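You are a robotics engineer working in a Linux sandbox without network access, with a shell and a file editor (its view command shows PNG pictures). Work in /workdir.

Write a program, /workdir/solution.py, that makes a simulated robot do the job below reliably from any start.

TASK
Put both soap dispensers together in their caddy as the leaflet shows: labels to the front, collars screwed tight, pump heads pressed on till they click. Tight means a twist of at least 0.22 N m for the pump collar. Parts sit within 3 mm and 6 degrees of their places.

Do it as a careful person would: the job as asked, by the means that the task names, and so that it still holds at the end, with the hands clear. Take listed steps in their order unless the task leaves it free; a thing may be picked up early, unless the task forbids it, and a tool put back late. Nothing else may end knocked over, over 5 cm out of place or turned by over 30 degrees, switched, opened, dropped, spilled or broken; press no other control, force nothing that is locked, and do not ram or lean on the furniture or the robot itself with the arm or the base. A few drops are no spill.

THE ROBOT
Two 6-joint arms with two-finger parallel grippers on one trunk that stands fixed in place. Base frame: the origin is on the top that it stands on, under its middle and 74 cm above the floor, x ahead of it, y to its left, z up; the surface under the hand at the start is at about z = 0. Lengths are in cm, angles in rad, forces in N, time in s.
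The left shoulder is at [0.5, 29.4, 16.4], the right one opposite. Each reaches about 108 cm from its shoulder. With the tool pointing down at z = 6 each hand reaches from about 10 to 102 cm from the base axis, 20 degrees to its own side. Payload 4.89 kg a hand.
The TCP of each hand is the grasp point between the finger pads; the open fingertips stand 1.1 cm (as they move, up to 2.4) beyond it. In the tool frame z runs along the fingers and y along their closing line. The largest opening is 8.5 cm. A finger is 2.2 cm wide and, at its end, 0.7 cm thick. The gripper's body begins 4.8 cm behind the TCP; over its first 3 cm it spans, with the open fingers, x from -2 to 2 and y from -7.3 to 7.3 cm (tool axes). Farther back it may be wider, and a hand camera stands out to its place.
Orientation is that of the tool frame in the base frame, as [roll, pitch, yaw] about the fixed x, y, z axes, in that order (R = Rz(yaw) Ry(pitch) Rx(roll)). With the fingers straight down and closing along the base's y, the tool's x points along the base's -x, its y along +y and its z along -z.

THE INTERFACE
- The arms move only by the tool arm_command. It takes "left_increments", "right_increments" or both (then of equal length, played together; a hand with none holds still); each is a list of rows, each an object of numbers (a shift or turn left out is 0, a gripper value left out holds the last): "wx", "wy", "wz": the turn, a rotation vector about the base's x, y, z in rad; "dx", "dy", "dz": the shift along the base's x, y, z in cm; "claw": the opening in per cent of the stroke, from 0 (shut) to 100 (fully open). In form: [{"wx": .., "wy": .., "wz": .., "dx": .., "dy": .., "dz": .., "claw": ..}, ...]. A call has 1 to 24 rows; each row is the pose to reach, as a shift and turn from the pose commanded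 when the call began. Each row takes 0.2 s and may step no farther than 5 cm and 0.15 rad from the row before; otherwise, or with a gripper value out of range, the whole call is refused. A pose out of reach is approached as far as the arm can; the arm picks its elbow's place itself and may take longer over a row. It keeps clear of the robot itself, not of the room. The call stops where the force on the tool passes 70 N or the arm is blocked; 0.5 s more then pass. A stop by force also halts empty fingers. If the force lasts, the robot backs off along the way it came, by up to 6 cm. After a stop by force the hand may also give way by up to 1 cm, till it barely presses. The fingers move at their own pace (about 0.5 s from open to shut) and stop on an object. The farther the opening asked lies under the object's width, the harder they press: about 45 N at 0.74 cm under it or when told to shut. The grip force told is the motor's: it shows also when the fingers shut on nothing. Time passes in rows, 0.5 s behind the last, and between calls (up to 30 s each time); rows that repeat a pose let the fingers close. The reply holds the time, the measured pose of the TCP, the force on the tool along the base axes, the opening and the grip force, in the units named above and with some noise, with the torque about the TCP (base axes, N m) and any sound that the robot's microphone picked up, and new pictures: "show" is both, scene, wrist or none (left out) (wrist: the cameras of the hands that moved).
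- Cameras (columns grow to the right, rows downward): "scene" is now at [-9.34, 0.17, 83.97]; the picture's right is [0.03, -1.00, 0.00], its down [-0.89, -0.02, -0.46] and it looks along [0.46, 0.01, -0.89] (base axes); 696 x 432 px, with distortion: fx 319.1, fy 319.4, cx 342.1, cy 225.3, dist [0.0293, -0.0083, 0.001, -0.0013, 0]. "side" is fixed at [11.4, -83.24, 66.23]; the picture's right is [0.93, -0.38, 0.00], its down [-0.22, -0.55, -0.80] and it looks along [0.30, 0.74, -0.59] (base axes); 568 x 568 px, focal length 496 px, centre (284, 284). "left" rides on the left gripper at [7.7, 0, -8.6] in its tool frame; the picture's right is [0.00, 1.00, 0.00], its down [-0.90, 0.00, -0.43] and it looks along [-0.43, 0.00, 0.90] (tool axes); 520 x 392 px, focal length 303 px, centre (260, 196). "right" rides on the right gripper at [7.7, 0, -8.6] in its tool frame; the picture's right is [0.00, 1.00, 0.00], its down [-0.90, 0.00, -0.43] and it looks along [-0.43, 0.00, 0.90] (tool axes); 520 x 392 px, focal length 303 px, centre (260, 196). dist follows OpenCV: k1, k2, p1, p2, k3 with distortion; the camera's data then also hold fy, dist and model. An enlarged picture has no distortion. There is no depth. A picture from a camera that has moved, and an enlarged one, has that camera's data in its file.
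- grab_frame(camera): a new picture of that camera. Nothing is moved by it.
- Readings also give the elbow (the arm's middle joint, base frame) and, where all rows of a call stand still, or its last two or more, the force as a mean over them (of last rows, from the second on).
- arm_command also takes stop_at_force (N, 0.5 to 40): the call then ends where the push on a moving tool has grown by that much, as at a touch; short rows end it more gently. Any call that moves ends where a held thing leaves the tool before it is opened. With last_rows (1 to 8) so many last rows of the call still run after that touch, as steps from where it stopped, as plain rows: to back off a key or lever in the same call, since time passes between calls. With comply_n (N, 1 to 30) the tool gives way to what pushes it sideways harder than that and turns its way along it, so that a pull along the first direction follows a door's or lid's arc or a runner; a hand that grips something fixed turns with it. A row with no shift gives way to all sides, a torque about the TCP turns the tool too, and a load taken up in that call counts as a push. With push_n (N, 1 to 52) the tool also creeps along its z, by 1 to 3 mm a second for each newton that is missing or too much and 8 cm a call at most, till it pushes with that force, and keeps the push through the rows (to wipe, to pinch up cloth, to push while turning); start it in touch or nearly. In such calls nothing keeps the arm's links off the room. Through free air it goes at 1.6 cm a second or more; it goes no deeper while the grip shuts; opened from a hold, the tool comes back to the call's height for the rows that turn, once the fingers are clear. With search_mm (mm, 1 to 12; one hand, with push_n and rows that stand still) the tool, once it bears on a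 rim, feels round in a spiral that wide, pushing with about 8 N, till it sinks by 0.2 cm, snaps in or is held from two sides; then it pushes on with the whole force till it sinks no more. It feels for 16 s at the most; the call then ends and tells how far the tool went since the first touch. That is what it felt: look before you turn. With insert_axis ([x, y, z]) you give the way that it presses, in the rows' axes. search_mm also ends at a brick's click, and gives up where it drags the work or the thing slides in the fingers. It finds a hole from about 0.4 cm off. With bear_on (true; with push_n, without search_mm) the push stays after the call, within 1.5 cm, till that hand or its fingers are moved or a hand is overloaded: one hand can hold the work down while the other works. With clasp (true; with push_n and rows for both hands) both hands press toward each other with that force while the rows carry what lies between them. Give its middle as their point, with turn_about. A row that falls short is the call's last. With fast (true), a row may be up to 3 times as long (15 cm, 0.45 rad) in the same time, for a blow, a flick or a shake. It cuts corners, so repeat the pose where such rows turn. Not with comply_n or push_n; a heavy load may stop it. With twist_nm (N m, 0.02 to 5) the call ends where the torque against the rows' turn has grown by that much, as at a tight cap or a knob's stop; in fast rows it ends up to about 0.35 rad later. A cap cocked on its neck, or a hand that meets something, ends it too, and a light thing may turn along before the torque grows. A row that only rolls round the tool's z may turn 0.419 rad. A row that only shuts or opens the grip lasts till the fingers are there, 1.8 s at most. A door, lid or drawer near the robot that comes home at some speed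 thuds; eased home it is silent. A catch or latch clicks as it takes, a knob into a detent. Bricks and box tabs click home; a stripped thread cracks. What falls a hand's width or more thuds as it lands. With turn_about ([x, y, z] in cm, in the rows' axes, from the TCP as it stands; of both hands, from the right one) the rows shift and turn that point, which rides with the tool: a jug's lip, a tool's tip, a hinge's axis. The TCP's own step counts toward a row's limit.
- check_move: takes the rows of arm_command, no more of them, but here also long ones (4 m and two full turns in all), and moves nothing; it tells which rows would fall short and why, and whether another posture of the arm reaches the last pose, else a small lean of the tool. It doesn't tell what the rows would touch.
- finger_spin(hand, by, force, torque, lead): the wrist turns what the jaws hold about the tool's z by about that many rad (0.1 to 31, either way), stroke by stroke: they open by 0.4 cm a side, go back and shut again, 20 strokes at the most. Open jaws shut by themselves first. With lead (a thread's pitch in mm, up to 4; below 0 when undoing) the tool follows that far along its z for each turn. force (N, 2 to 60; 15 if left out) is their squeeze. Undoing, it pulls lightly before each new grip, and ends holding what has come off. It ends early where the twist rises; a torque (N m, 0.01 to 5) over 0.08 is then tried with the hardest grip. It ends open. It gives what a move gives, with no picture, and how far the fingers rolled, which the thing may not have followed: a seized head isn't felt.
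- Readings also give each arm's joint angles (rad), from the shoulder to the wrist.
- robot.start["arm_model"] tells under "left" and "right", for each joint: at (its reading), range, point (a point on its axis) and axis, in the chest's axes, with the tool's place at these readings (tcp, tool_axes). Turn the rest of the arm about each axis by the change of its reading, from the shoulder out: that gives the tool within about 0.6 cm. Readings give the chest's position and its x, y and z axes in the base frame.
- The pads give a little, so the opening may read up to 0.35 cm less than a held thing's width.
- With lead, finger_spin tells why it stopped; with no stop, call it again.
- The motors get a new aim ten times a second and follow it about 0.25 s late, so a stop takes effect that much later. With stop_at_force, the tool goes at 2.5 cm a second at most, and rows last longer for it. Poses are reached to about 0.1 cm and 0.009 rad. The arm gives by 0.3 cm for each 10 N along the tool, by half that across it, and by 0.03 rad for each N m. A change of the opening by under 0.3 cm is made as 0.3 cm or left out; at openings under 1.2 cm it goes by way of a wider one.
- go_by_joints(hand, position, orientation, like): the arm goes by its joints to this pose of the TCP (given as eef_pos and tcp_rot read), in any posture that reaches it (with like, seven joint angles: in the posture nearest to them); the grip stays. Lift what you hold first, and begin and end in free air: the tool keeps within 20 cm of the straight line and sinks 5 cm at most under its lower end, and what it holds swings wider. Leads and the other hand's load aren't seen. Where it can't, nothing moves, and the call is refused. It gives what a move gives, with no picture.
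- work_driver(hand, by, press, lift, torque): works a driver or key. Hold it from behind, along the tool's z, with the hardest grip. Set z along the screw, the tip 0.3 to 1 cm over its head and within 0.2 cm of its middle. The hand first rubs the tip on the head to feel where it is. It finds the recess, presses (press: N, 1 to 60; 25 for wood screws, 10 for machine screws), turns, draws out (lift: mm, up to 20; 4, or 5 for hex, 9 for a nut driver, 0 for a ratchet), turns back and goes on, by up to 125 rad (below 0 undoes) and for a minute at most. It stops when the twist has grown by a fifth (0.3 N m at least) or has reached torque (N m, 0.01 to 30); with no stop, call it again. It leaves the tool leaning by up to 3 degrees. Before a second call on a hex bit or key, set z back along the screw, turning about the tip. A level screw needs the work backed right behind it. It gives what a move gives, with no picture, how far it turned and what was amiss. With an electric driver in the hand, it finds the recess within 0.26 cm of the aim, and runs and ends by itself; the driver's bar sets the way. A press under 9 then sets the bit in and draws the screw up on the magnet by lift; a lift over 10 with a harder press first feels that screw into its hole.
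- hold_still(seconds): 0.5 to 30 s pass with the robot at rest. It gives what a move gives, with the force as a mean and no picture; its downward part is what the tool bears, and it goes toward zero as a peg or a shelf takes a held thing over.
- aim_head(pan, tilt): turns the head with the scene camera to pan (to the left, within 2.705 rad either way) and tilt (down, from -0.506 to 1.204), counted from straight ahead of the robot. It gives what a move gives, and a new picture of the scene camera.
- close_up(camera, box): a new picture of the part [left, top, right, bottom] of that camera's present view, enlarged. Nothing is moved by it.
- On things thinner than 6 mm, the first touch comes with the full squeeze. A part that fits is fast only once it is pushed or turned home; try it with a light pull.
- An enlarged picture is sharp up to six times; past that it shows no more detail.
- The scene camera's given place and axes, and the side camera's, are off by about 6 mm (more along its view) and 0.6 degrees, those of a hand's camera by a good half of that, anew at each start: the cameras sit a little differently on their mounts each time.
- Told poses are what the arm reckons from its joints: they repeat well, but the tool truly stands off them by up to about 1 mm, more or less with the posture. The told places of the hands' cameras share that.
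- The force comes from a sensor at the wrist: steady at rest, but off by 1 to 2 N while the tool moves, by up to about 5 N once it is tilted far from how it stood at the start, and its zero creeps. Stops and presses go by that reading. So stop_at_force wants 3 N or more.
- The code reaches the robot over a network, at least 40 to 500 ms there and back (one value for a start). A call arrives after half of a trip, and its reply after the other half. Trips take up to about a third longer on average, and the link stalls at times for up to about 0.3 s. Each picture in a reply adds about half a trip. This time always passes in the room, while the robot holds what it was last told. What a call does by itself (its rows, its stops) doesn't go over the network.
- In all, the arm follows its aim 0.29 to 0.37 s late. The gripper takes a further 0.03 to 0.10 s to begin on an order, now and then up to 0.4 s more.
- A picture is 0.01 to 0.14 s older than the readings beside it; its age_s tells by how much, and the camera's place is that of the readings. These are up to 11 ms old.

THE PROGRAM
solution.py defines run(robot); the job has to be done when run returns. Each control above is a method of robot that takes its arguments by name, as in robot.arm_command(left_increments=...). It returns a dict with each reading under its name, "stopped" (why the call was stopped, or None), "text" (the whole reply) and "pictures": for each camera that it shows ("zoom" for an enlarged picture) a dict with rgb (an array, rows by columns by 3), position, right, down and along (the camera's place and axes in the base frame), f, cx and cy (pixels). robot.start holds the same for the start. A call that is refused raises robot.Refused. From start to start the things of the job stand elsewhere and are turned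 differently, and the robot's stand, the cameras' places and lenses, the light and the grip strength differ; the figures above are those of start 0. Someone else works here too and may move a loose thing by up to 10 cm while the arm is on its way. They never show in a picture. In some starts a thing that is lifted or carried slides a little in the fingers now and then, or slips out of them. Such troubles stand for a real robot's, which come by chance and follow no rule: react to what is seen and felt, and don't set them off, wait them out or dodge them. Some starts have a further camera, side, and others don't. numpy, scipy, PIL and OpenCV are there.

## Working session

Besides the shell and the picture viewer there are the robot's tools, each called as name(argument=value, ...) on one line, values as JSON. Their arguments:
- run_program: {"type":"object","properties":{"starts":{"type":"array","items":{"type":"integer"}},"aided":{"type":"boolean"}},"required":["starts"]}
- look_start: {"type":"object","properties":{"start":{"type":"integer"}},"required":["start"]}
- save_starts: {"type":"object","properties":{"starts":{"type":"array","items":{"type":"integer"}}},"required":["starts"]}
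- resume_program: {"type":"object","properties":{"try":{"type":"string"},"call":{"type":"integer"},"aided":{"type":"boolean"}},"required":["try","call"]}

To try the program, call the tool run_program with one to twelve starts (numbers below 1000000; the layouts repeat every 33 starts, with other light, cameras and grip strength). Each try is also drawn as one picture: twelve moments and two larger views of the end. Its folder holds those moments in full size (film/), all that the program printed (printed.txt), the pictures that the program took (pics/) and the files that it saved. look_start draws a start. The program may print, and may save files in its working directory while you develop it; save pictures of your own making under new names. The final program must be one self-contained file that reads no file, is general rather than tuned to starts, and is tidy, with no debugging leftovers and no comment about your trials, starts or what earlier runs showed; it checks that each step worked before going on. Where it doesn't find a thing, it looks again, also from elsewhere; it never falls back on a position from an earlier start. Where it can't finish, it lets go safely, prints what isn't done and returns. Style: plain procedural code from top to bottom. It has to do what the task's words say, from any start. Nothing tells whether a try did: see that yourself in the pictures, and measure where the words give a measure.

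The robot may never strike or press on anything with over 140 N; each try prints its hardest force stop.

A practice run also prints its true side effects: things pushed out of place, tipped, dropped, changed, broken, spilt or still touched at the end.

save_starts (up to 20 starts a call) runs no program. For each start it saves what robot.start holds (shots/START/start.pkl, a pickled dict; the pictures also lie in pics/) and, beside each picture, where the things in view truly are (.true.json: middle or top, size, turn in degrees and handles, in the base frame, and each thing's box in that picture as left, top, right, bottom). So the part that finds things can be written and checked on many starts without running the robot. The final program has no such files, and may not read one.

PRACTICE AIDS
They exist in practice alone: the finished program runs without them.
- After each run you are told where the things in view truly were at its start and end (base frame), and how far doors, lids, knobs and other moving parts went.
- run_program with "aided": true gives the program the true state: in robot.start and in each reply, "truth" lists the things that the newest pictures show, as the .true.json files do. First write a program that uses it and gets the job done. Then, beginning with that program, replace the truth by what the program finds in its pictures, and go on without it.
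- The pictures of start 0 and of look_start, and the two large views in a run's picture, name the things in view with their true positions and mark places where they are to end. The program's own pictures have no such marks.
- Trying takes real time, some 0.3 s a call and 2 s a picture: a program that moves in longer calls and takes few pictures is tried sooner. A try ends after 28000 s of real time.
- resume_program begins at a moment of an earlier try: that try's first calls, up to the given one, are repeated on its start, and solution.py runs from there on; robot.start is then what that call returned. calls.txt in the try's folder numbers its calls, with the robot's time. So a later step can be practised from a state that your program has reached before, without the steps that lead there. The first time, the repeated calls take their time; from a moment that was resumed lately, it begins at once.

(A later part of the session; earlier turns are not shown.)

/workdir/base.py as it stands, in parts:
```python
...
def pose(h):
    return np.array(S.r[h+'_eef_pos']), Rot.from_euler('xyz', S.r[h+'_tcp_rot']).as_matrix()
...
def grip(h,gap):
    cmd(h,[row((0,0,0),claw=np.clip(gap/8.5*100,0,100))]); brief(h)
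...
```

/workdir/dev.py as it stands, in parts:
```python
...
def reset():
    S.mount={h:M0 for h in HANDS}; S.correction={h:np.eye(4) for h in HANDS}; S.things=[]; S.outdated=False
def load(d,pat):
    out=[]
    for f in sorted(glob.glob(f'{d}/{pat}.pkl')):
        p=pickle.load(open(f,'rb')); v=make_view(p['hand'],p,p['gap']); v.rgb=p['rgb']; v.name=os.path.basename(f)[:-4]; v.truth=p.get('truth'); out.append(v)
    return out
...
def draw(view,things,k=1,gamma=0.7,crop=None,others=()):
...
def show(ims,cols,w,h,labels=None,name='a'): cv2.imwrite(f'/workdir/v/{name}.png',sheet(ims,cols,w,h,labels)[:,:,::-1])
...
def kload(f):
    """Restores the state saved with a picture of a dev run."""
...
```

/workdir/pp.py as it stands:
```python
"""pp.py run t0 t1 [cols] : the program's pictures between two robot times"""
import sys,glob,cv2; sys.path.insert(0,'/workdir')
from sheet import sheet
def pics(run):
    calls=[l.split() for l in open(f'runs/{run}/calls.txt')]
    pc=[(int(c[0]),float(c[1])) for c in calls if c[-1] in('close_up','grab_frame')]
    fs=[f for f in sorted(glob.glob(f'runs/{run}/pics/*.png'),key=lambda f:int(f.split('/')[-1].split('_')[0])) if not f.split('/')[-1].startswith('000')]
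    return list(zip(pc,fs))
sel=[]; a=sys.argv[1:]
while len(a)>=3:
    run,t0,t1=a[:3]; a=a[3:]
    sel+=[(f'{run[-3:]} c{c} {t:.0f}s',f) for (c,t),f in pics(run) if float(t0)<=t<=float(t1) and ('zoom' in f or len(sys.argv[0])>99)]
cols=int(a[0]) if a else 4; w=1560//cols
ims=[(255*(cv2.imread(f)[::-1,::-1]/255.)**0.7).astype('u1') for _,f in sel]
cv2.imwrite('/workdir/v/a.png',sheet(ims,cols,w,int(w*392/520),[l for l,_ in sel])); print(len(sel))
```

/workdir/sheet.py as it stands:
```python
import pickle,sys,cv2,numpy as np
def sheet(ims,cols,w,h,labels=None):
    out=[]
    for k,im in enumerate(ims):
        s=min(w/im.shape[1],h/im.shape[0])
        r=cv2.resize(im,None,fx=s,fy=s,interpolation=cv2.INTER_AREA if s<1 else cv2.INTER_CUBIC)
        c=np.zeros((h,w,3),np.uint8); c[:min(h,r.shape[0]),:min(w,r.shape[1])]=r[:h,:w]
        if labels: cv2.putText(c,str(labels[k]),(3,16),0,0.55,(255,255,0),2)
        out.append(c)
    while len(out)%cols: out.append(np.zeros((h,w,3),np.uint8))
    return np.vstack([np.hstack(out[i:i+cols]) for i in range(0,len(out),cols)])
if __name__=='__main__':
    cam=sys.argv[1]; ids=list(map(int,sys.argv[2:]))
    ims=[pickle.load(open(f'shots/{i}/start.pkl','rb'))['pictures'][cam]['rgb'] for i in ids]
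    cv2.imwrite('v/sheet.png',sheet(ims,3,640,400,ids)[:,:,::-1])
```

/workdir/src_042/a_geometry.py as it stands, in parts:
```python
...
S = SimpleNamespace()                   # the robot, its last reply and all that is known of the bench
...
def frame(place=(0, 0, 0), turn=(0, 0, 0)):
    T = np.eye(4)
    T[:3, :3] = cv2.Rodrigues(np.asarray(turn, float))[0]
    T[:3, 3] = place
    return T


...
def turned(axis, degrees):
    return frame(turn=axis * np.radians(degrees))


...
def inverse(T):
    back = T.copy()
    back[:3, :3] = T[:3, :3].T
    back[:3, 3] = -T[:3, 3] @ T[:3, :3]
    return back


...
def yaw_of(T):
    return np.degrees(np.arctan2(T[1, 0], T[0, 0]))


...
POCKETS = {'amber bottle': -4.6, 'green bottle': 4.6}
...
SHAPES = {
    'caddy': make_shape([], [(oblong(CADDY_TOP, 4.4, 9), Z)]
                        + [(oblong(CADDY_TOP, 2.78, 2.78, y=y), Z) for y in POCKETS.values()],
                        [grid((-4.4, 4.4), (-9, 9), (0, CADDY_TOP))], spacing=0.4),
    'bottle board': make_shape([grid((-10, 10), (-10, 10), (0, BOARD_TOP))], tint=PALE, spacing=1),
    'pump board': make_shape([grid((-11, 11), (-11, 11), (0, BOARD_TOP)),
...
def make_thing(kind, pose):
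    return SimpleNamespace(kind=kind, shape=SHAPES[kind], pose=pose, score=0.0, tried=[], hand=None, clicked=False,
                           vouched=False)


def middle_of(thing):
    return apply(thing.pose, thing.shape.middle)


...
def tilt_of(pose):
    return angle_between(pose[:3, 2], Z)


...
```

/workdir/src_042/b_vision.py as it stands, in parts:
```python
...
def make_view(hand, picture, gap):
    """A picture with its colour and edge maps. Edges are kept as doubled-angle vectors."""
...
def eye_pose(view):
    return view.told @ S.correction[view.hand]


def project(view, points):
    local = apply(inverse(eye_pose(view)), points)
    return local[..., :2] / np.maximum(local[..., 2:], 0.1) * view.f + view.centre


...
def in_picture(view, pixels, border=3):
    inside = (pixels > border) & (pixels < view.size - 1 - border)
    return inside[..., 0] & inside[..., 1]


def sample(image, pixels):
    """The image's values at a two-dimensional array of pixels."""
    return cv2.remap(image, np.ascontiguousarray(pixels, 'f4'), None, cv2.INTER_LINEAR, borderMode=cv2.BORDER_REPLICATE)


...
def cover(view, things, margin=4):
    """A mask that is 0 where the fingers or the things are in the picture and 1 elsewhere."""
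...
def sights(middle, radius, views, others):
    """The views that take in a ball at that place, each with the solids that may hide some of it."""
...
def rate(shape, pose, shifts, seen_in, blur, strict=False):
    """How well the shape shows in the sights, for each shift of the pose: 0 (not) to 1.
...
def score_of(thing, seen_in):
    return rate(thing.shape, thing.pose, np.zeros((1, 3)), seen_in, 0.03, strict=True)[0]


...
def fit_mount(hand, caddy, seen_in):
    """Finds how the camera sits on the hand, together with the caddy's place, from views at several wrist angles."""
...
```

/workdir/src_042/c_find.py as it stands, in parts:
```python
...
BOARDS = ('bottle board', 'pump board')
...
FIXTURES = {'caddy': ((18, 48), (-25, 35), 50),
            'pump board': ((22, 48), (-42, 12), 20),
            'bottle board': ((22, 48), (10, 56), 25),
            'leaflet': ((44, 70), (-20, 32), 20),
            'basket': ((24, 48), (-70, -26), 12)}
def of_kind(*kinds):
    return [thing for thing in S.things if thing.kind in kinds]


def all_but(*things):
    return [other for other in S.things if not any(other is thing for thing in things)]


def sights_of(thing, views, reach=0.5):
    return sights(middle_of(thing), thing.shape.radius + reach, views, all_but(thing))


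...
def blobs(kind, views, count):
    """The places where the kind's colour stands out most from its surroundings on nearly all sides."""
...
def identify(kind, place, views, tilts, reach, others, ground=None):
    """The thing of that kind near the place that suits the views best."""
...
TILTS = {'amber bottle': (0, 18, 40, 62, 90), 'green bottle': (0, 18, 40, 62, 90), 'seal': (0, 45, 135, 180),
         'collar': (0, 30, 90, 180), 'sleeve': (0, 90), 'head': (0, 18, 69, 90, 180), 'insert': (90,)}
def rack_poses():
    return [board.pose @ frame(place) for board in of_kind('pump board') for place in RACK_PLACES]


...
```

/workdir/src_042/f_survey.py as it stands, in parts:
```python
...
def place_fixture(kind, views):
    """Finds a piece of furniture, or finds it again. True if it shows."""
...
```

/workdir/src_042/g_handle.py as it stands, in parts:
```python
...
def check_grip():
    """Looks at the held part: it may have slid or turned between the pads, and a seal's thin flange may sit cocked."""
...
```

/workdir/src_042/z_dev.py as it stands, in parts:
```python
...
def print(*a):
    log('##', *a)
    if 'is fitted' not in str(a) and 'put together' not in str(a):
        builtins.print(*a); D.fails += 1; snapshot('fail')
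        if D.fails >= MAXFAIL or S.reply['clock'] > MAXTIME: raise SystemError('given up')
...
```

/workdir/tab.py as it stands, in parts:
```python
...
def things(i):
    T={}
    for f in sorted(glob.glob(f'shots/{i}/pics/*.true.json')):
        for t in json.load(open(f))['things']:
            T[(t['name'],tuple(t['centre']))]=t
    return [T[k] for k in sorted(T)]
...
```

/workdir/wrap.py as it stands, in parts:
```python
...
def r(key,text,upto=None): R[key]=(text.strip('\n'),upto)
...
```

```bash
cd /workdir; cat > t_569.py <<'E'
import sys,json; sys.path.insert(0,'/workdir')
from dev import *
R='/workdir/runs/042_start569/pics/'
def pv(n,hand,name=None,gap=8.5):
    f=R+f'{n:03d}_{name or hand}'; p=json.load(open(f+'.json')); p['rgb']=cv2.imread(f+'.png')[:,:,::-1].copy()
    v=make_view(hand,p,gap); v.rgb=p['rgb']; v.name=str(n); return v
def setup():
    reset(); S.refuted=[]; S.spares=[]; S.stacks={k:{} for k in POCKETS}; S.held=None; S.failed_surveys=0
    S.things=[make_thing('arm base',frame((6,y,0))) for y in (42,-42)]+[make_thing('mast',np.eye(4)),make_thing('walls',frame((36,-15,0)))]
    for k,p,yaw in (('caddy',(35.6,9.3,0),-72),('pump board',(36,-15,0),-90),('leaflet',(57,10,0),-90),('bottle board',(33.6,32.4,0),-93),('basket',(37,-45.5,0),-90)):
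        S.things.append(make_thing(k,frame(p)@turned(Z,yaw-90)))
    caddy=of_kind('caddy')[0]
    for hand,ns in (('left',(40,43,47,50,55)),('right',(61,65,68,72,77))):
        vs=[pv(n,hand,'zoom') for n in ns]; print(np.round(fit_mount(hand,caddy,sights(middle_of(caddy),11,vs,all_but(caddy))),2))
def survey_views(k):
    fs=sorted(int(os.path.basename(f)[:3]) for f in glob.glob(R+'*_left.png')+glob.glob(R+'*_right.png'))
    groups=[]
    for n in fs:
        if n==0: continue
        h='left' if os.path.exists(R+f'{n:03d}_left.png') else 'right'
        if not groups or (h=='right' and groups[-1][-1][1]=='left'): groups.append([])
        groups[-1].append((n,h))
    return [pv(n,h) for n,h in groups[k]]
if __name__=='__main__':
    setup(); TRUE=np.array([39.55,-9,1.6]); base=list(S.things); ims=[]
    for k in (0,1,2):
        S.things=list(base); views=survey_views(k)
        for kind in FIXTURES: place_fixture(kind,views)
        S.things+=[make_thing('head',frame((36,y,1))@turned(Z,180)) for y in (-10.5,-19.5)]
        if k==0: S.things+=[make_thing('insert',p) for p in rack_poses()]
        print('survey',k,[b.round(1) for b in blobs('sleeve',views,20)])
        t=identify('sleeve',TRUE,views,TILTS['sleeve'],0.6,S.things); print('  at truth',t.score,middle_of(t),tilt_of(t.pose))
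        masks=[cover(view, [thing for thing in S.things if thing.kind not in (*BOARDS, 'walls')]) for view in views]
        print('  seen',[ (v.name,float(sample(m,project(v,TRUE[None,None]))[0,0])) for v,m in zip(views,masks) if in_picture(v,project(v,TRUE))])
        if k<2:
            for v,m in zip(views,masks):
                if in_picture(v,project(v,TRUE)):
                    v.rgb=(v.rgb*(0.5+0.5*m[...,None])).astype('u1'); ims.append(draw(v,[],3,1,(TRUE,14)))
    show(ims,6,260,260)
E
OPENBLAS_NUM_THREADS=1 python t_569.py
```

```text
[0.57 0.58 0.61 0.61 0.56]
[0.57 0.57 0.54 0.61 0.53]
survey 0 [array([ 34.7, -17.6,   1.6]), array([ 32. , -34.1,   1.6]), array([ 50.9, -14.3,   0.6]), array([ 36.8, -32.6,   0.6]), array([ 42.5, -32.6,   1.6]), array([ 38.9, -32.6,   1.6]), array([26.3, -3.8,  0.6]), array([ 41. , -32.6,   1.6]), array([24.8,  2.8,  0.6]), array([16.4, 25. ,  0.6]), array([ 44.9, -32.6,   1.6]), array([ 27.8, -33.2,   1.6]), array([13.7, 25.3,  0.6]), array([ 29.6, -33.8,   0.6]), array([ 56.3, -58.4,   1.6]), array([15.8, 15.7,  0.6]), array([17. , 13.6,  0.6]), array([18.5, 25. ,  0.6]), array([ 26. , -21.2,   1.6]), array([ 25.1, -15.2,   0.6])]
  at truth 0.26831043319476344 [39.465 -9.066  1.6  ] 0.00011479684372096397
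  seen [('6', 1.0), ('9', 1.0), ('12', 1.0), ('16', 1.0), ('22', 1.0)]
survey 1 [array([ 34.4, -17.6,   1.6]), array([ 30.2, -33.8,   1.6]), array([ 25.1, -22.4,   0.6]), array([ 40.4, -32.6,   1.6]), array([ 36.8, -32.3,   1.6]), array([ 37.4, -32.9,   0.6]), array([ 25.1, -18.5,   0.6]), array([ 42.8, -32.6,   1.6]), array([ 44.9, -32.9,   0.6]), array([ 25.1, -20.6,   0.6]), array([ 45.8, -33.2,   1.6]), array([39.2, -8.9,  1.6]), array([28.7, -3.5,  1.6]), array([ 24.5, -11. ,   0.6]), array([24.5, -9.8,  0.6]), array([24.5, -6.8,  0.6]), array([ 24.5, -14. ,   0.6]), array([ 24.5, -16.4,   0.6]), array([ 25.1, -25.1,   0.6]), array([ 25.4, -15.8,   1.6])]
  at truth 0.24620807255179625 [39.499 -9.076  1.6  ] 0.00013817951268570565
  seen [('417', 1.0), ('420', 1.0), ('423', 1.0), ('426', 1.0), ('429', 1.0), ('432', 0.0), ('435', 1.0), ('438', 1.0), ('443', 1.0), ('468', 0.0)]
survey 2 [array([ 34.7, -17.9,   0.6]), array([ 29. , -34.1,   0.6]), array([ 41.3, -32.9,   0.6]), array([ 38.9, -32.9,   0.6]), array([ 44.9, -32.9,   0.6]), array([ 25.1, -22.4,   0.6]), array([ 36.2, -32.6,   0.6]), array([ 43.7, -32.9,   0.6]), array([ 34.4, -34.1,   1.6]), array([ 25.1, -18.5,   0.6]), array([ 3.2, 33.1,  1.6]), array([39.2, -8.9,  1.6]), array([ 25.4, -19.4,   1.6]), array([24.5, -9.2,  0.6]), array([24.5, -7.1,  0.6]), array([ 24.5, -11.6,   0.6]), array([ 47.6, -33.2,   0.6]), array([ 25.4, -15.8,   1.6]), array([ 24.5, -14. ,   0.6]), array([ 25.1, -25.1,   0.6])]
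  at truth 0.2354583347972812 [39.564 -9.033  1.6  ] 0.00017859181541824985
  seen [('487', 1.0), ('490', 1.0), ('493', 1.0), ('496', 1.0), ('499', 1.0), ('502', 1.0), ('505', 1.0), ('508', 1.0), ('513', 1.0), ('538', 0.0)]
```

View /workdir/v/a.png

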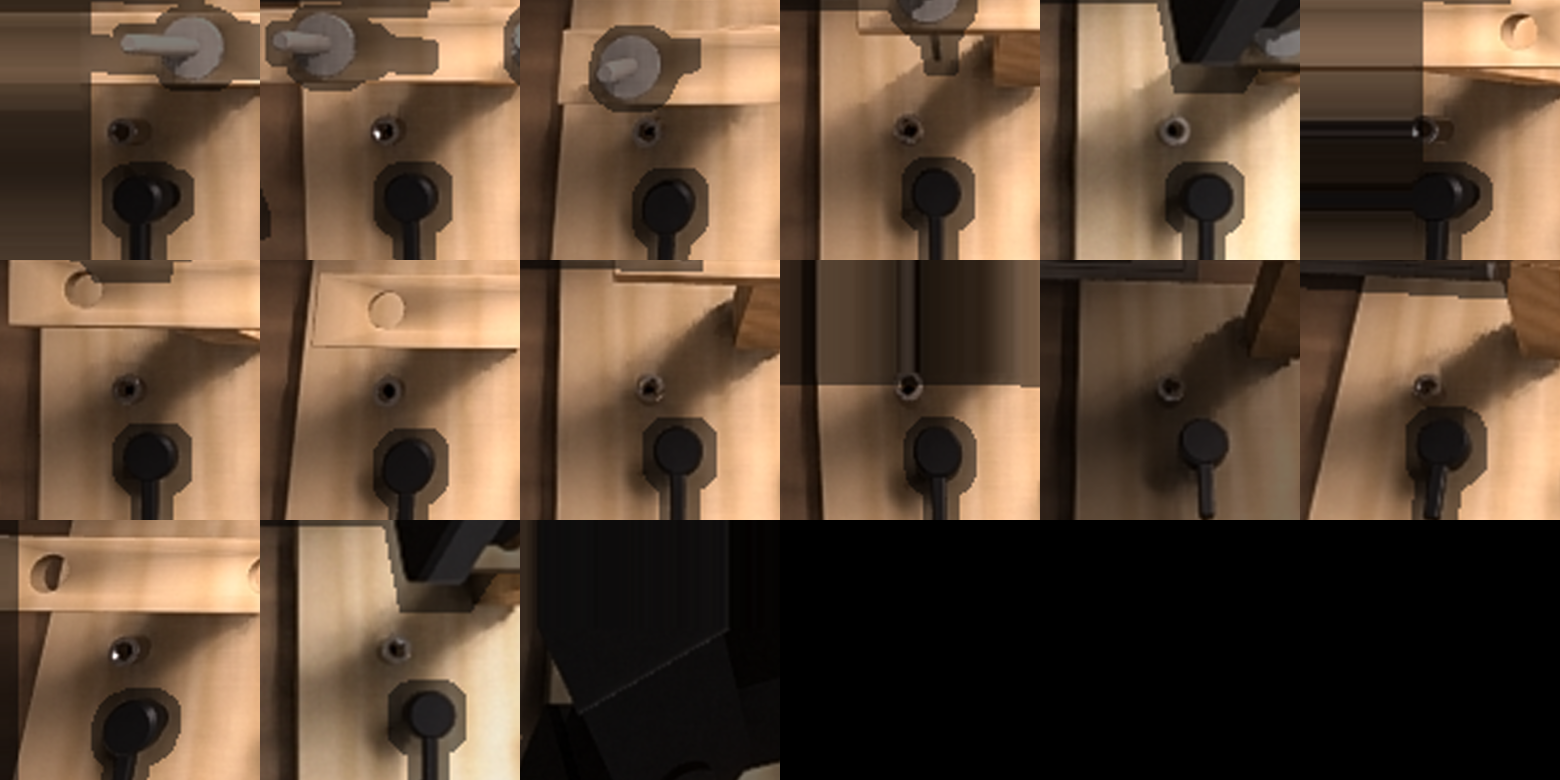

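```bash
cd /workdir; python pp.py 042_start567 745 1180 7; awk '$2>1090' runs/042_start567/calls.txt | grep -v check_move | tr '\n' ';' | cut -c1-1500
```

```text
39
547 1090.3 s arm_command;548 1090.7 s close_up;549 1092.9 s arm_command;550 1094.5 s arm_command;551 1094.8 s close_up;553 1098.2 s arm_command;554 1098.5 s close_up;556 1100.4 s arm_command;557 1104.1 s arm_command;558 1105.4 s arm_command;559 1106.5 s arm_command;560 1107.8 s arm_command;562 1110.6 s arm_command;563 1110.9 s close_up;564 1111.6 s close_up;565 1112.1 s close_up;566 1113.6 s arm_command;567 1114.7 s arm_command;568 1118.1 s arm_command;569 1123.0 s arm_command;570 1124.2 s arm_command;571 1125.2 s arm_command;572 1125.5 s close_up;573 1127.6 s arm_command;574 1129.3 s arm_command;575 1130.9 s arm_command;576 1131.2 s close_up;578 1136.6 s arm_command;579 1138.5 s arm_command;580 1138.8 s close_up;582 1142.7 s arm_command;583 1142.9 s close_up;585 1146.7 s arm_command;586 1147.0 s close_up;588 1150.1 s arm_command;589 1150.4 s close_up;591 1156.5 s arm_command;592 1156.8 s close_up;594 1162.1 s arm_command;595 1165.8 s arm_command;596 1167.0 s arm_command;597 1167.3 s close_up;598 1169.2 s arm_command;599 1170.5 s arm_command;600 1172.0 s arm_command;601 1172.3 s close_up;603 1177.8 s arm_command;604 1179.3 s arm_command;
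```

View /workdir/v/a.png

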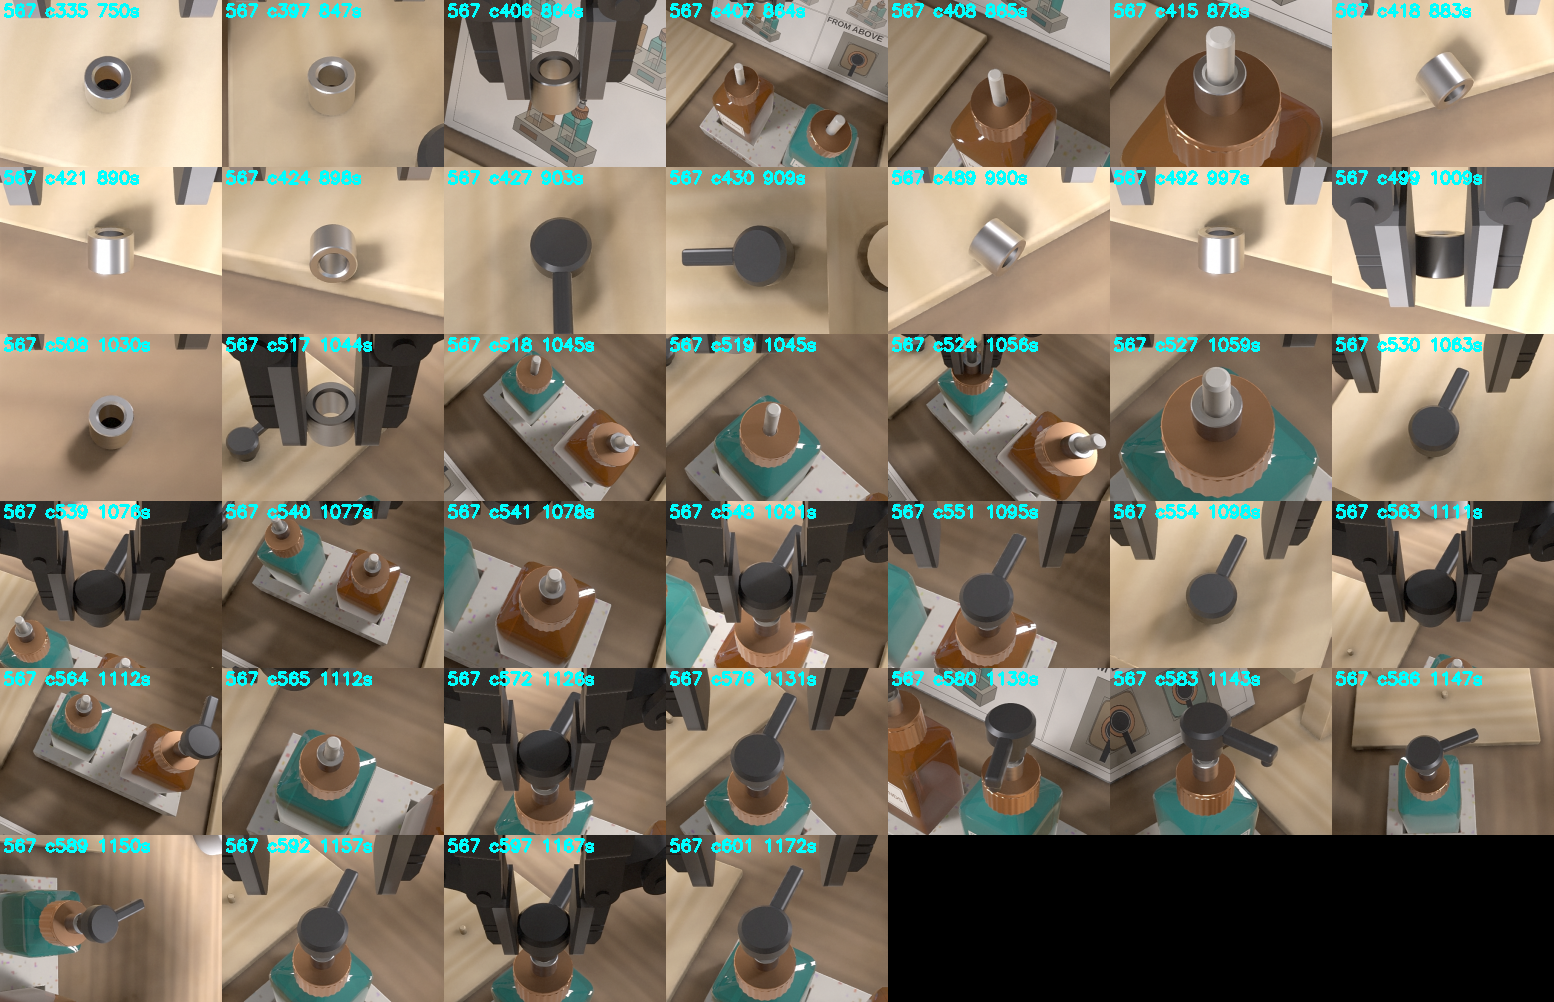

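```bash
cd /workdir; cat > t_noz7.py <<'E'
import sys,re; sys.path.insert(0,'/workdir')
import dev
from dev import *
part=int(sys.argv[1])
items=[i for i in pickle.load(open('/workdir/noz2.p','rb')) if i['what']=='grip'][part::2]
res=[]
def emulate(v,T):
    h=S.held or make_thing('head',T); S.held=h; h.hand=v.hand; h.grip=inverse(v.fingers.pose)@T
    dev.look=lambda *a:v; dev.tool_pose=lambda hand:v.fingers.pose
    check_grip(); return h
for i in items:
    v=kload(i['f']); T=frame(i['at'])@turned(Z,i['yaw']+i['true']); r=[]
    for tint in ((-2,0,0,0),(-1.2,0,0,-2)):
        SHAPES['head'].tint_aloft=np.array(tint,'f4',ndmin=2).T
        h=emulate(v,T); r+=[h.score,(yaw_of(h.pose)-yaw_of(T)+180)%360-180]
    rel=(np.degrees(np.arctan2(*(inverse(v.fingers.pose)@T)[1::-1,0])))
    res.append(r+[rel])
    if max(abs(x) for x in r[1::2])>2.5: print(i['f'][14:],np.round(r,2),round(rel))
res=np.array(res); print(len(res),res.mean(0),res.std(0),collections.Counter((np.round(res[:,4]/25)*25).tolist()))
E
time (OPENBLAS_NUM_THREADS=1 python t_noz7.py 0 & OPENBLAS_NUM_THREADS=1 python t_noz7.py 1; wait)
```

```text
160 [ 0.477 -0.042  0.527 -0.045  4.575] [ 0.072  0.47   0.051  0.476 51.037] Counter({-25.0: 60, 25.0: 45, -0.0: 40, 150.0: 11, -150.0: 4})
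037_start439/k/0386.pkl [  0.37 -17.86   0.5   -0.06] 1
159 [ 0.476 -0.139  0.532 -0.034  7.844] [ 0.064  1.5    0.048  0.482 49.324] Counter({-25.0: 59, 25.0: 46, -0.0: 40, 150.0: 12, -150.0: 2})
real	1m59.825s
user	3m41.334s
sys	0m1.428s
```

```bash
cd /workdir; cat > fb.py <<'E'
"""views of a final-build run"""
import sys,json; sys.path.insert(0,'/workdir')
import dev
from dev import *
def pics(run):
    calls=[l.split() for l in open(f'/workdir/runs/{run}/calls.txt')]
    pc=[int(c[0]) for c in calls if c[-1] in('close_up','grab_frame')]
    fs=[f for f in sorted(glob.glob(f'/workdir/runs/{run}/pics/*.png'),key=lambda f:int(f.split('/')[-1].split('_')[0])) if not f.split('/')[-1].startswith('000')]
    return dict(zip(pc,fs))
def pv(f,hand,gap=8.5):
    p=json.load(open(f[:-4]+'.json')); p['rgb']=cv2.imread(f)[:,:,::-1].copy()
    v=make_view(hand,p,gap); v.rgb=p['rgb']; v.name=os.path.basename(f)[:-4]; return v
def setup(run,fix):
    reset(); S.refuted=[]; S.spares=[]; S.stacks={k:{} for k in POCKETS}; S.held=None; S.failed_surveys=0; S.searches=1
    S.things=[make_thing('arm base',frame((6,y,0))) for y in (42,-42)]+[make_thing('mast',np.eye(4))]
    for k,p,yaw in fix: S.things.append(make_thing(k,frame((*p,0))@turned(Z,yaw-90)))
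    S.things.append(make_thing('walls',frame(of_kind('pump board')[0].pose[:3,3])))
    caddy=of_kind('caddy')[0]; P=pics(run); z=[f for f in P.values() if 'zoom' in f]
    for hand,fs in (('left',z[:5]),('right',z[5:10])):
        print(np.round(fit_mount(hand,caddy,sights(middle_of(caddy),11,[pv(f,hand) for f in fs],all_but(caddy))),2))
    return P
E
cat > t_567.py <<'E'
from fb import *
P=setup('042_start567',[('caddy',(35.1,19.9),-89),('pump board',(33.9,-3.8),-89),('leaflet',(57.3,20.7),-89),('bottle board',(35,44),-90),('basket',(37,-35.5),-90)])
ims=[]
for hand in ('left','right'):
  for c,at in ((548,(35.05,24.55,14.5)),(572,(35.1,15.3,14.5)),(597,(35.1,15.3,14.5))):
    v=pv(P[c],hand,2.56); T=frame(at)@turned(Z,180)
    for tint in ((-2,0,0,0),(-1.2,0,0,-2)):
        SHAPES['head'].tint_aloft=np.array(tint,'f4',ndmin=2).T
        h=make_thing('head',T); S.held=h; h.hand=hand; h.grip=inverse(v.fingers.pose)@T; h.grip[:2,3]=0
        dev.look=lambda *a:v; dev.tool_pose=lambda hand:v.fingers.pose
        check_grip(); print(hand,c,tint,round(h.score,2),h.pose[:3,3],round(yaw_of(h.pose)),h.grip[:3,3])
        seen=sights_of(h,[v]); print('    ',np.array([rate(h.shape,h.pose@turned(Z,180-yaw_of(h.pose)+s),np.zeros((1,3)),seen,0.05,True)[0] for s in range(-30,31,3)]).round(2))
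    ims.append(draw(v,[h],1))
show(ims,3,520,392)
E
OPENBLAS_NUM_THREADS=1 python t_567.py
```

```text
[0.55 0.54 0.57 0.49 0.57]
[0.54 0.55 0.55 0.49 0.52]
left 548 (-2, 0, 0, 0) 0.53 [35.053 24.662 14.517] 179 [-0.028  0.003  2.577]
     [0.55 0.55 0.54 0.56 0.48 0.44 0.44 0.46 0.42 0.56 0.45 0.36 0.37 0.33 0.26 0.24 0.23 0.26 0.28 0.28 0.27]
left 548 (-1.2, 0, 0, -2) 0.52 [35.053 24.662 14.517] 179 [-0.028  0.003  2.577]
     [0.53 0.52 0.5  0.55 0.46 0.43 0.42 0.43 0.4  0.53 0.48 0.4  0.38 0.32 0.25 0.22 0.21 0.24 0.25 0.26 0.25]
left 572 (-2, 0, 0, 0) 0.52 [35.188 15.364 14.527] 179 [-0.086 -0.009  2.633]
     [0.55 0.53 0.55 0.58 0.49 0.45 0.42 0.45 0.44 0.51 0.46 0.38 0.36 0.34 0.28 0.25 0.22 0.22 0.25 0.26 0.26]
left 572 (-1.2, 0, 0, -2) 0.5 [35.188 15.364 14.527] 179 [-0.086 -0.009  2.633]
     [0.52 0.5  0.51 0.55 0.46 0.42 0.4  0.43 0.4  0.5  0.48 0.4  0.36 0.32 0.26 0.24 0.2  0.2  0.24 0.25 0.26]
left 597 (-2, 0, 0, 0) 0.56 [35.066 15.39  14.584] 157 [0.109 0.022 3.066]
     [0.43 0.46 0.64 0.64 0.59 0.56 0.57 0.55 0.52 0.57 0.56 0.56 0.5  0.48 0.47 0.47 0.46 0.56 0.57 0.43 0.43]
left 597 (-1.2, 0, 0, -2) 0.57 [35.071 15.385 14.58 ] -157 [0.109 0.03  3.069]
     [0.42 0.44 0.61 0.61 0.58 0.56 0.56 0.53 0.51 0.55 0.53 0.52 0.49 0.48 0.46 0.41 0.43 0.56 0.58 0.45 0.42]
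right 548 (-2, 0, 0, 0) 0.14 [35.112 24.633 14.505] -180 [0.014 0.053 2.588]
     [0.28 0.19 0.21 0.28 0.25 0.24 0.22 0.19 0.2  0.23 0.22 0.2  0.15 0.14 0.15 0.14 0.13 0.15 0.16 0.14 0.16]
right 548 (-1.2, 0, 0, -2) 0.16 [35.112 24.633 14.505] -180 [0.014 0.053 2.588]
     [0.28 0.22 0.24 0.31 0.25 0.24 0.22 0.18 0.19 0.24 0.22 0.22 0.18 0.15 0.14 0.13 0.12 0.15 0.14 0.13 0.14]
right 572 (-2, 0, 0, 0) 0.18 [35.355 15.386 14.479] -179 [0.077 0.038 2.682]
     [0.31 0.28 0.31 0.25 0.29 0.22 0.18 0.2  0.17 0.18 0.22 0.26 0.22 0.2  0.16 0.16 0.15 0.16 0.16 0.15 0.16]
right 572 (-1.2, 0, 0, -2) 0.22 [35.355 15.386 14.479] -179 [0.077 0.038 2.682]
     [0.35 0.3  0.33 0.25 0.3  0.26 0.21 0.21 0.21 0.22 0.29 0.29 0.27 0.25 0.19 0.17 0.18 0.18 0.19 0.16 0.17]
right 597 (-2, 0, 0, 0) 0.3 [35.123 15.202 14.254] 159 [0.028 0.199 3.397]
     [0.29 0.26 0.34 0.38 0.36 0.31 0.28 0.35 0.27 0.25 0.17 0.28 0.24 0.22 0.16 0.18 0.16 0.24 0.31 0.24 0.22]
right 597 (-1.2, 0, 0, -2) 0.26 [35.123 15.202 14.254] 159 [0.028 0.199 3.397]
     [0.26 0.25 0.29 0.33 0.33 0.31 0.29 0.34 0.29 0.25 0.18 0.25 0.22 0.22 0.15 0.18 0.16 0.24 0.3  0.24 0.22]
```

View /workdir/v/a.png

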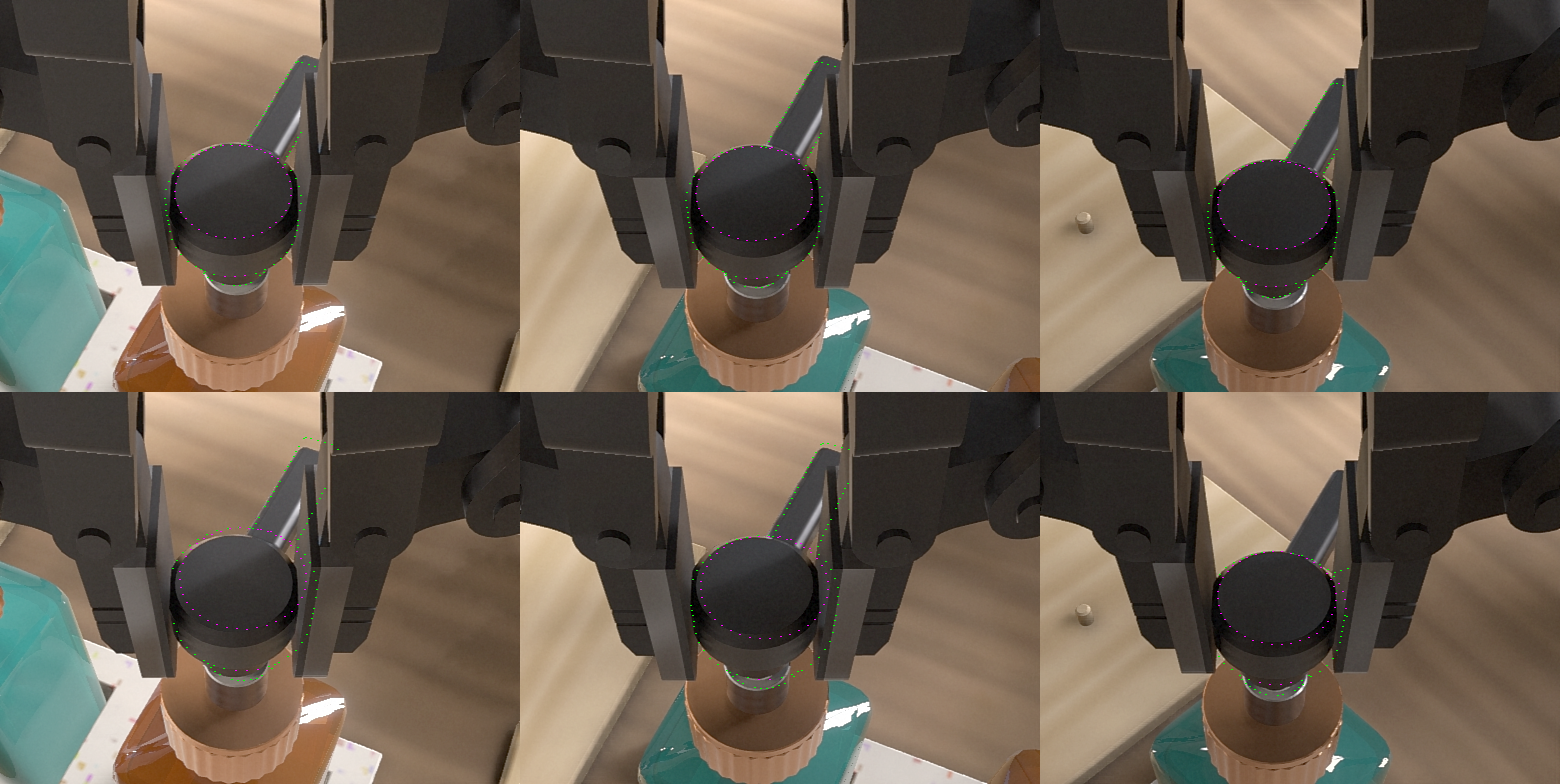

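```bash
cd /workdir; cat > t_567b.py <<'E'
from fb import *
P=setup('042_start567',[('caddy',(35.1,19.9),-89),('pump board',(33.9,-3.8),-89),('leaflet',(57.3,20.7),-89),('bottle board',(35,44),-90),('basket',(37,-35.5),-90)])
ims=[]
for c in (418,421,424,489,492):
    p=json.load(open(P[c][:-4]+'.json')); print(c,p)
for hands in (('left',)*3,('right',)*3):
    vs=[pv(P[c],h,g) for c,h,g in zip((418,421,424),hands,(2.7,2.7,2.9))]
    v=vs[0]; ray=eye_pose(v)[:3,:3]@np.r_[(np.array([260,196])-v.centre)/v.f,1]; e=eye_pose(v)[:3,3]; at=e+ray*(1.75-e[2])/ray[2]; print(at)
    t=identify('sleeve',at,vs[:2],TILTS['sleeve'],1.2,S.things); print(hands,t.score,middle_of(t),tilt_of(t.pose),t.pose[:3,2],[round(score_of(t,sights_of(t,[v])),2) for v in vs])
    ims+=[draw(v,[t],1) for v in vs]
    t=identify('sleeve',at,vs[2:],TILTS['sleeve'],1.2,S.things); print(hands,t.score,middle_of(t),tilt_of(t.pose),t.pose[:3,2],[round(score_of(t,sights_of(t,[v])),2) for v in vs])
show(ims,3,520,392)
E
OPENBLAS_NUM_THREADS=1 python t_567b.py
```

```text
[0.55 0.54 0.57 0.49 0.57]
[0.54 0.55 0.55 0.49 0.52]
418 {'position': [15.78, -3.36, 18.26], 'right': [0.2767, 0.9609, 0.0026], 'down': [0.8674, -0.2511, 0.4295], 'along': [0.4134, -0.1165, -0.9031], 'f': 1395.5, 'cx': 264.6, 'cy': 239.8, 'age_s': 0.033}
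421 {'position': [26.9, 0.75, 18.89], 'right': [-0.3273, 0.9088, -0.2586], 'down': [0.9176, 0.2404, -0.3166], 'along': [-0.2255, -0.3409, -0.9127], 'f': 1417.5, 'cx': 262.3, 'cy': 184.3, 'age_s': 0.029}
424 {'position': [9.6, -10.13, 13.05], 'right': [-0.3242, 0.946, -0.0014], 'down': [0.5723, 0.1973, 0.7959], 'along': [0.7533, 0.2572, -0.6054], 'f': 1404.9, 'cx': 260.0, 'cy': 242.4, 'age_s': 0.023}
489 {'position': [16.39, -1.92, 18.32], 'right': [0.4865, 0.8737, 0.002], 'down': [0.7906, -0.4411, 0.4247], 'along': [0.372, -0.2051, -0.9053], 'f': 1404.9, 'cx': 260.0, 'cy': 237.8, 'age_s': 0.037}
492 {'position': [26.73, 0.87, 18.96], 'right': [-0.3351, 0.9041, -0.2649], 'down': [0.9168, 0.248, -0.3132], 'along': [-0.2175, -0.3478, -0.912], 'f': 1429.1, 'cx': 260.0, 'cy': 184.2, 'age_s': 0.02}
[23.031 -5.483  1.75 ]
('left', 'left', 'left') 0.17939638066107214 [23.14  -5.55   1.755] 89.45927138237207 [-0.94  -0.34   0.009] [np.float64(0.2), np.float64(0.16), np.float64(0.18)]
('left', 'left', 'left') 0.41214119910745733 [23.029 -5.583  1.757] 89.91854598744729 [0.941 0.338 0.001] [np.float64(0.24), np.float64(0.08), np.float64(0.46)]
[23.2   -5.303  1.75 ]
('right', 'right', 'right') 0.17808733693067874 [23.173 -5.345  1.803] 94.06172204599036 [ 0.936  0.345 -0.071] [np.float64(0.2), np.float64(0.15), np.float64(0.13)]
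('right', 'right', 'right') 0.25673666953773083 [23.185 -5.32   1.76 ] 86.89717566097173 [0.946 0.319 0.054] [np.float64(0.16), np.float64(0.14), np.float64(0.29)]
```

View /workdir/v/a.png

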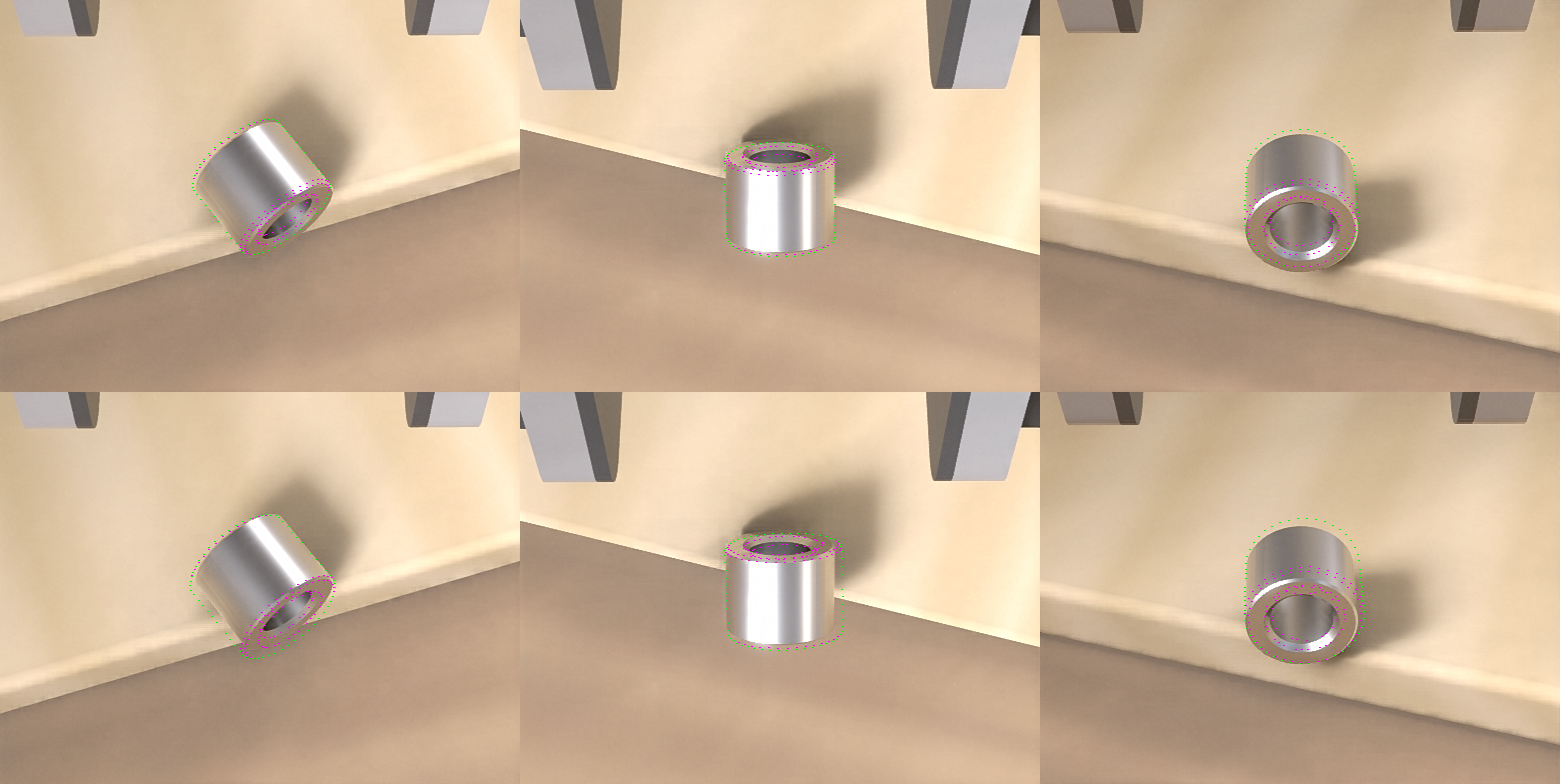

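```bash
cd /workdir; cat t_blob.py; cat t_slv.py; ls runs/041_start513/st | head -3; ls -d runs/0[34]*_start* | wc -l
```

```text
import sys; sys.path.insert(0,'/workdir')
from sv import *
import dev
src=open('src/c_find.py').read(); base=re.search(r'^def blobs\(.*?(?=\n\n\n)',src,re.S|re.M).group().replace("places.append(place)","places.append(place); RESP.append(_)")
old="value = cv2.GaussianBlur(sample(view.colour, pixels) * seen[..., None], (0, 0), size / step) @ shape.tint / share[..., None]"
def variant(code):
    g=dict(vars(dev)); g['RESP']=[]; assert old in base; exec(base.replace(old,code),g); return g
CL="tinted = sample(view.colour, pixels) @ shape.tint; tinted=np.maximum(tinted,np.median(view.colour[::8,::8]@shape.tint)); %s value = np.atleast_3d(cv2.GaussianBlur(tinted * seen[..., None], (0, 0), size / step)) / share[..., None]"
V={'clip':variant(CL%''),'cc':variant(CL%"tinted=cv2.morphologyEx(tinted,cv2.MORPH_CLOSE,np.ones((17,17)))[...,None];")}
base=base.replace("(2.0, (2.7, 5.7))","(2.8, (2.7, 5.7))"); V['big']=variant(CL%'')
base=base.replace("3.5 * size","3 * size"); V['big3']=variant(CL%'')
ALL=collections.defaultdict(list)
for name,views,truth,allt in surveys(sys.argv[1]):
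    out=''
    for kind in ('green bottle','amber bottle'):
        tr=[t for t in truth if NAMES[t['name']]==kind]
        if not tr: continue
        o=[];bad=False
        for n,g in V.items():
            g['RESP'].clear(); P=g['blobs'](kind,views,5); d=[np.hypot(*(p-tr[0]['centre'])[:2]) for p in P]; k=next((i for i,x in enumerate(d) if x<5),None)
            R=g['RESP']; other=max([r for r,x in zip(R,d) if x>6.5]+[0.05])
            o.append(f"{n} "+(f"#{k} d{d[k]:.1f} x{R[k]/other:.1f}" if k is not None else 'MISS')); bad|=k!=0 or R[k]/other<1.3; ALL[n]+=[(d[k],R[k]/other)] if k is not None else []
        if bad: out+=f" | {kind[:5]} t{tr[0]['tilt']} "+'  '.join(o)
        S.things+=[t for t in allt if t.kind==kind and not is_fitted(t)]
    if out: print(name,out,flush=True)
for n,a in ALL.items(): a=np.array(a); print(n,len(a),np.percentile(a[:,0],[50,90,97,100]),np.percentile(a[:,1],[0,3,10,50]))
import sys,re; sys.path.insert(0,'/workdir')
from dev import *
out=[]
for d in sorted(glob.glob('runs/02[5-8]_start*')+glob.glob('runs/03[02]_start*')):
    try: L=open(d+'/log.txt').read().split('\n')
    except: continue
    for a,b in zip(L,L[1:]):
        m=re.match(r'(\d+) [LR] close_up look<grasp',a); n=re.match(r'\s+recognise sleeve (\S+) at\[(.*?)\] tilt(\S+).*err\[(.*?)\] truetilt(\S+)',b)
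        if m and n and os.path.exists(f'{d}/k/{int(m[1]):04d}.pkl'):
            v=kload(f'{d}/k/{int(m[1]):04d}.pkl'); S.refuted=[]
            at=np.array(n[2].split(),float); p=min(of_kind('sleeve'),key=lambda t:np.linalg.norm(t.pose[:3,3]-at))
            if float(n[1])>0.42: continue
            try: recognise(p,[v]); r=''
            except Setback: r='struck'
            print(d[5:],n[1],n[3],'true',n[5],'e',round(np.linalg.norm(np.array(n[4].split(),float)),1),'->',round(p.score,2),round(tilt_of(p.pose)),r,flush=True)
0000.pkl
0065.pkl
0098.pkl
114
```

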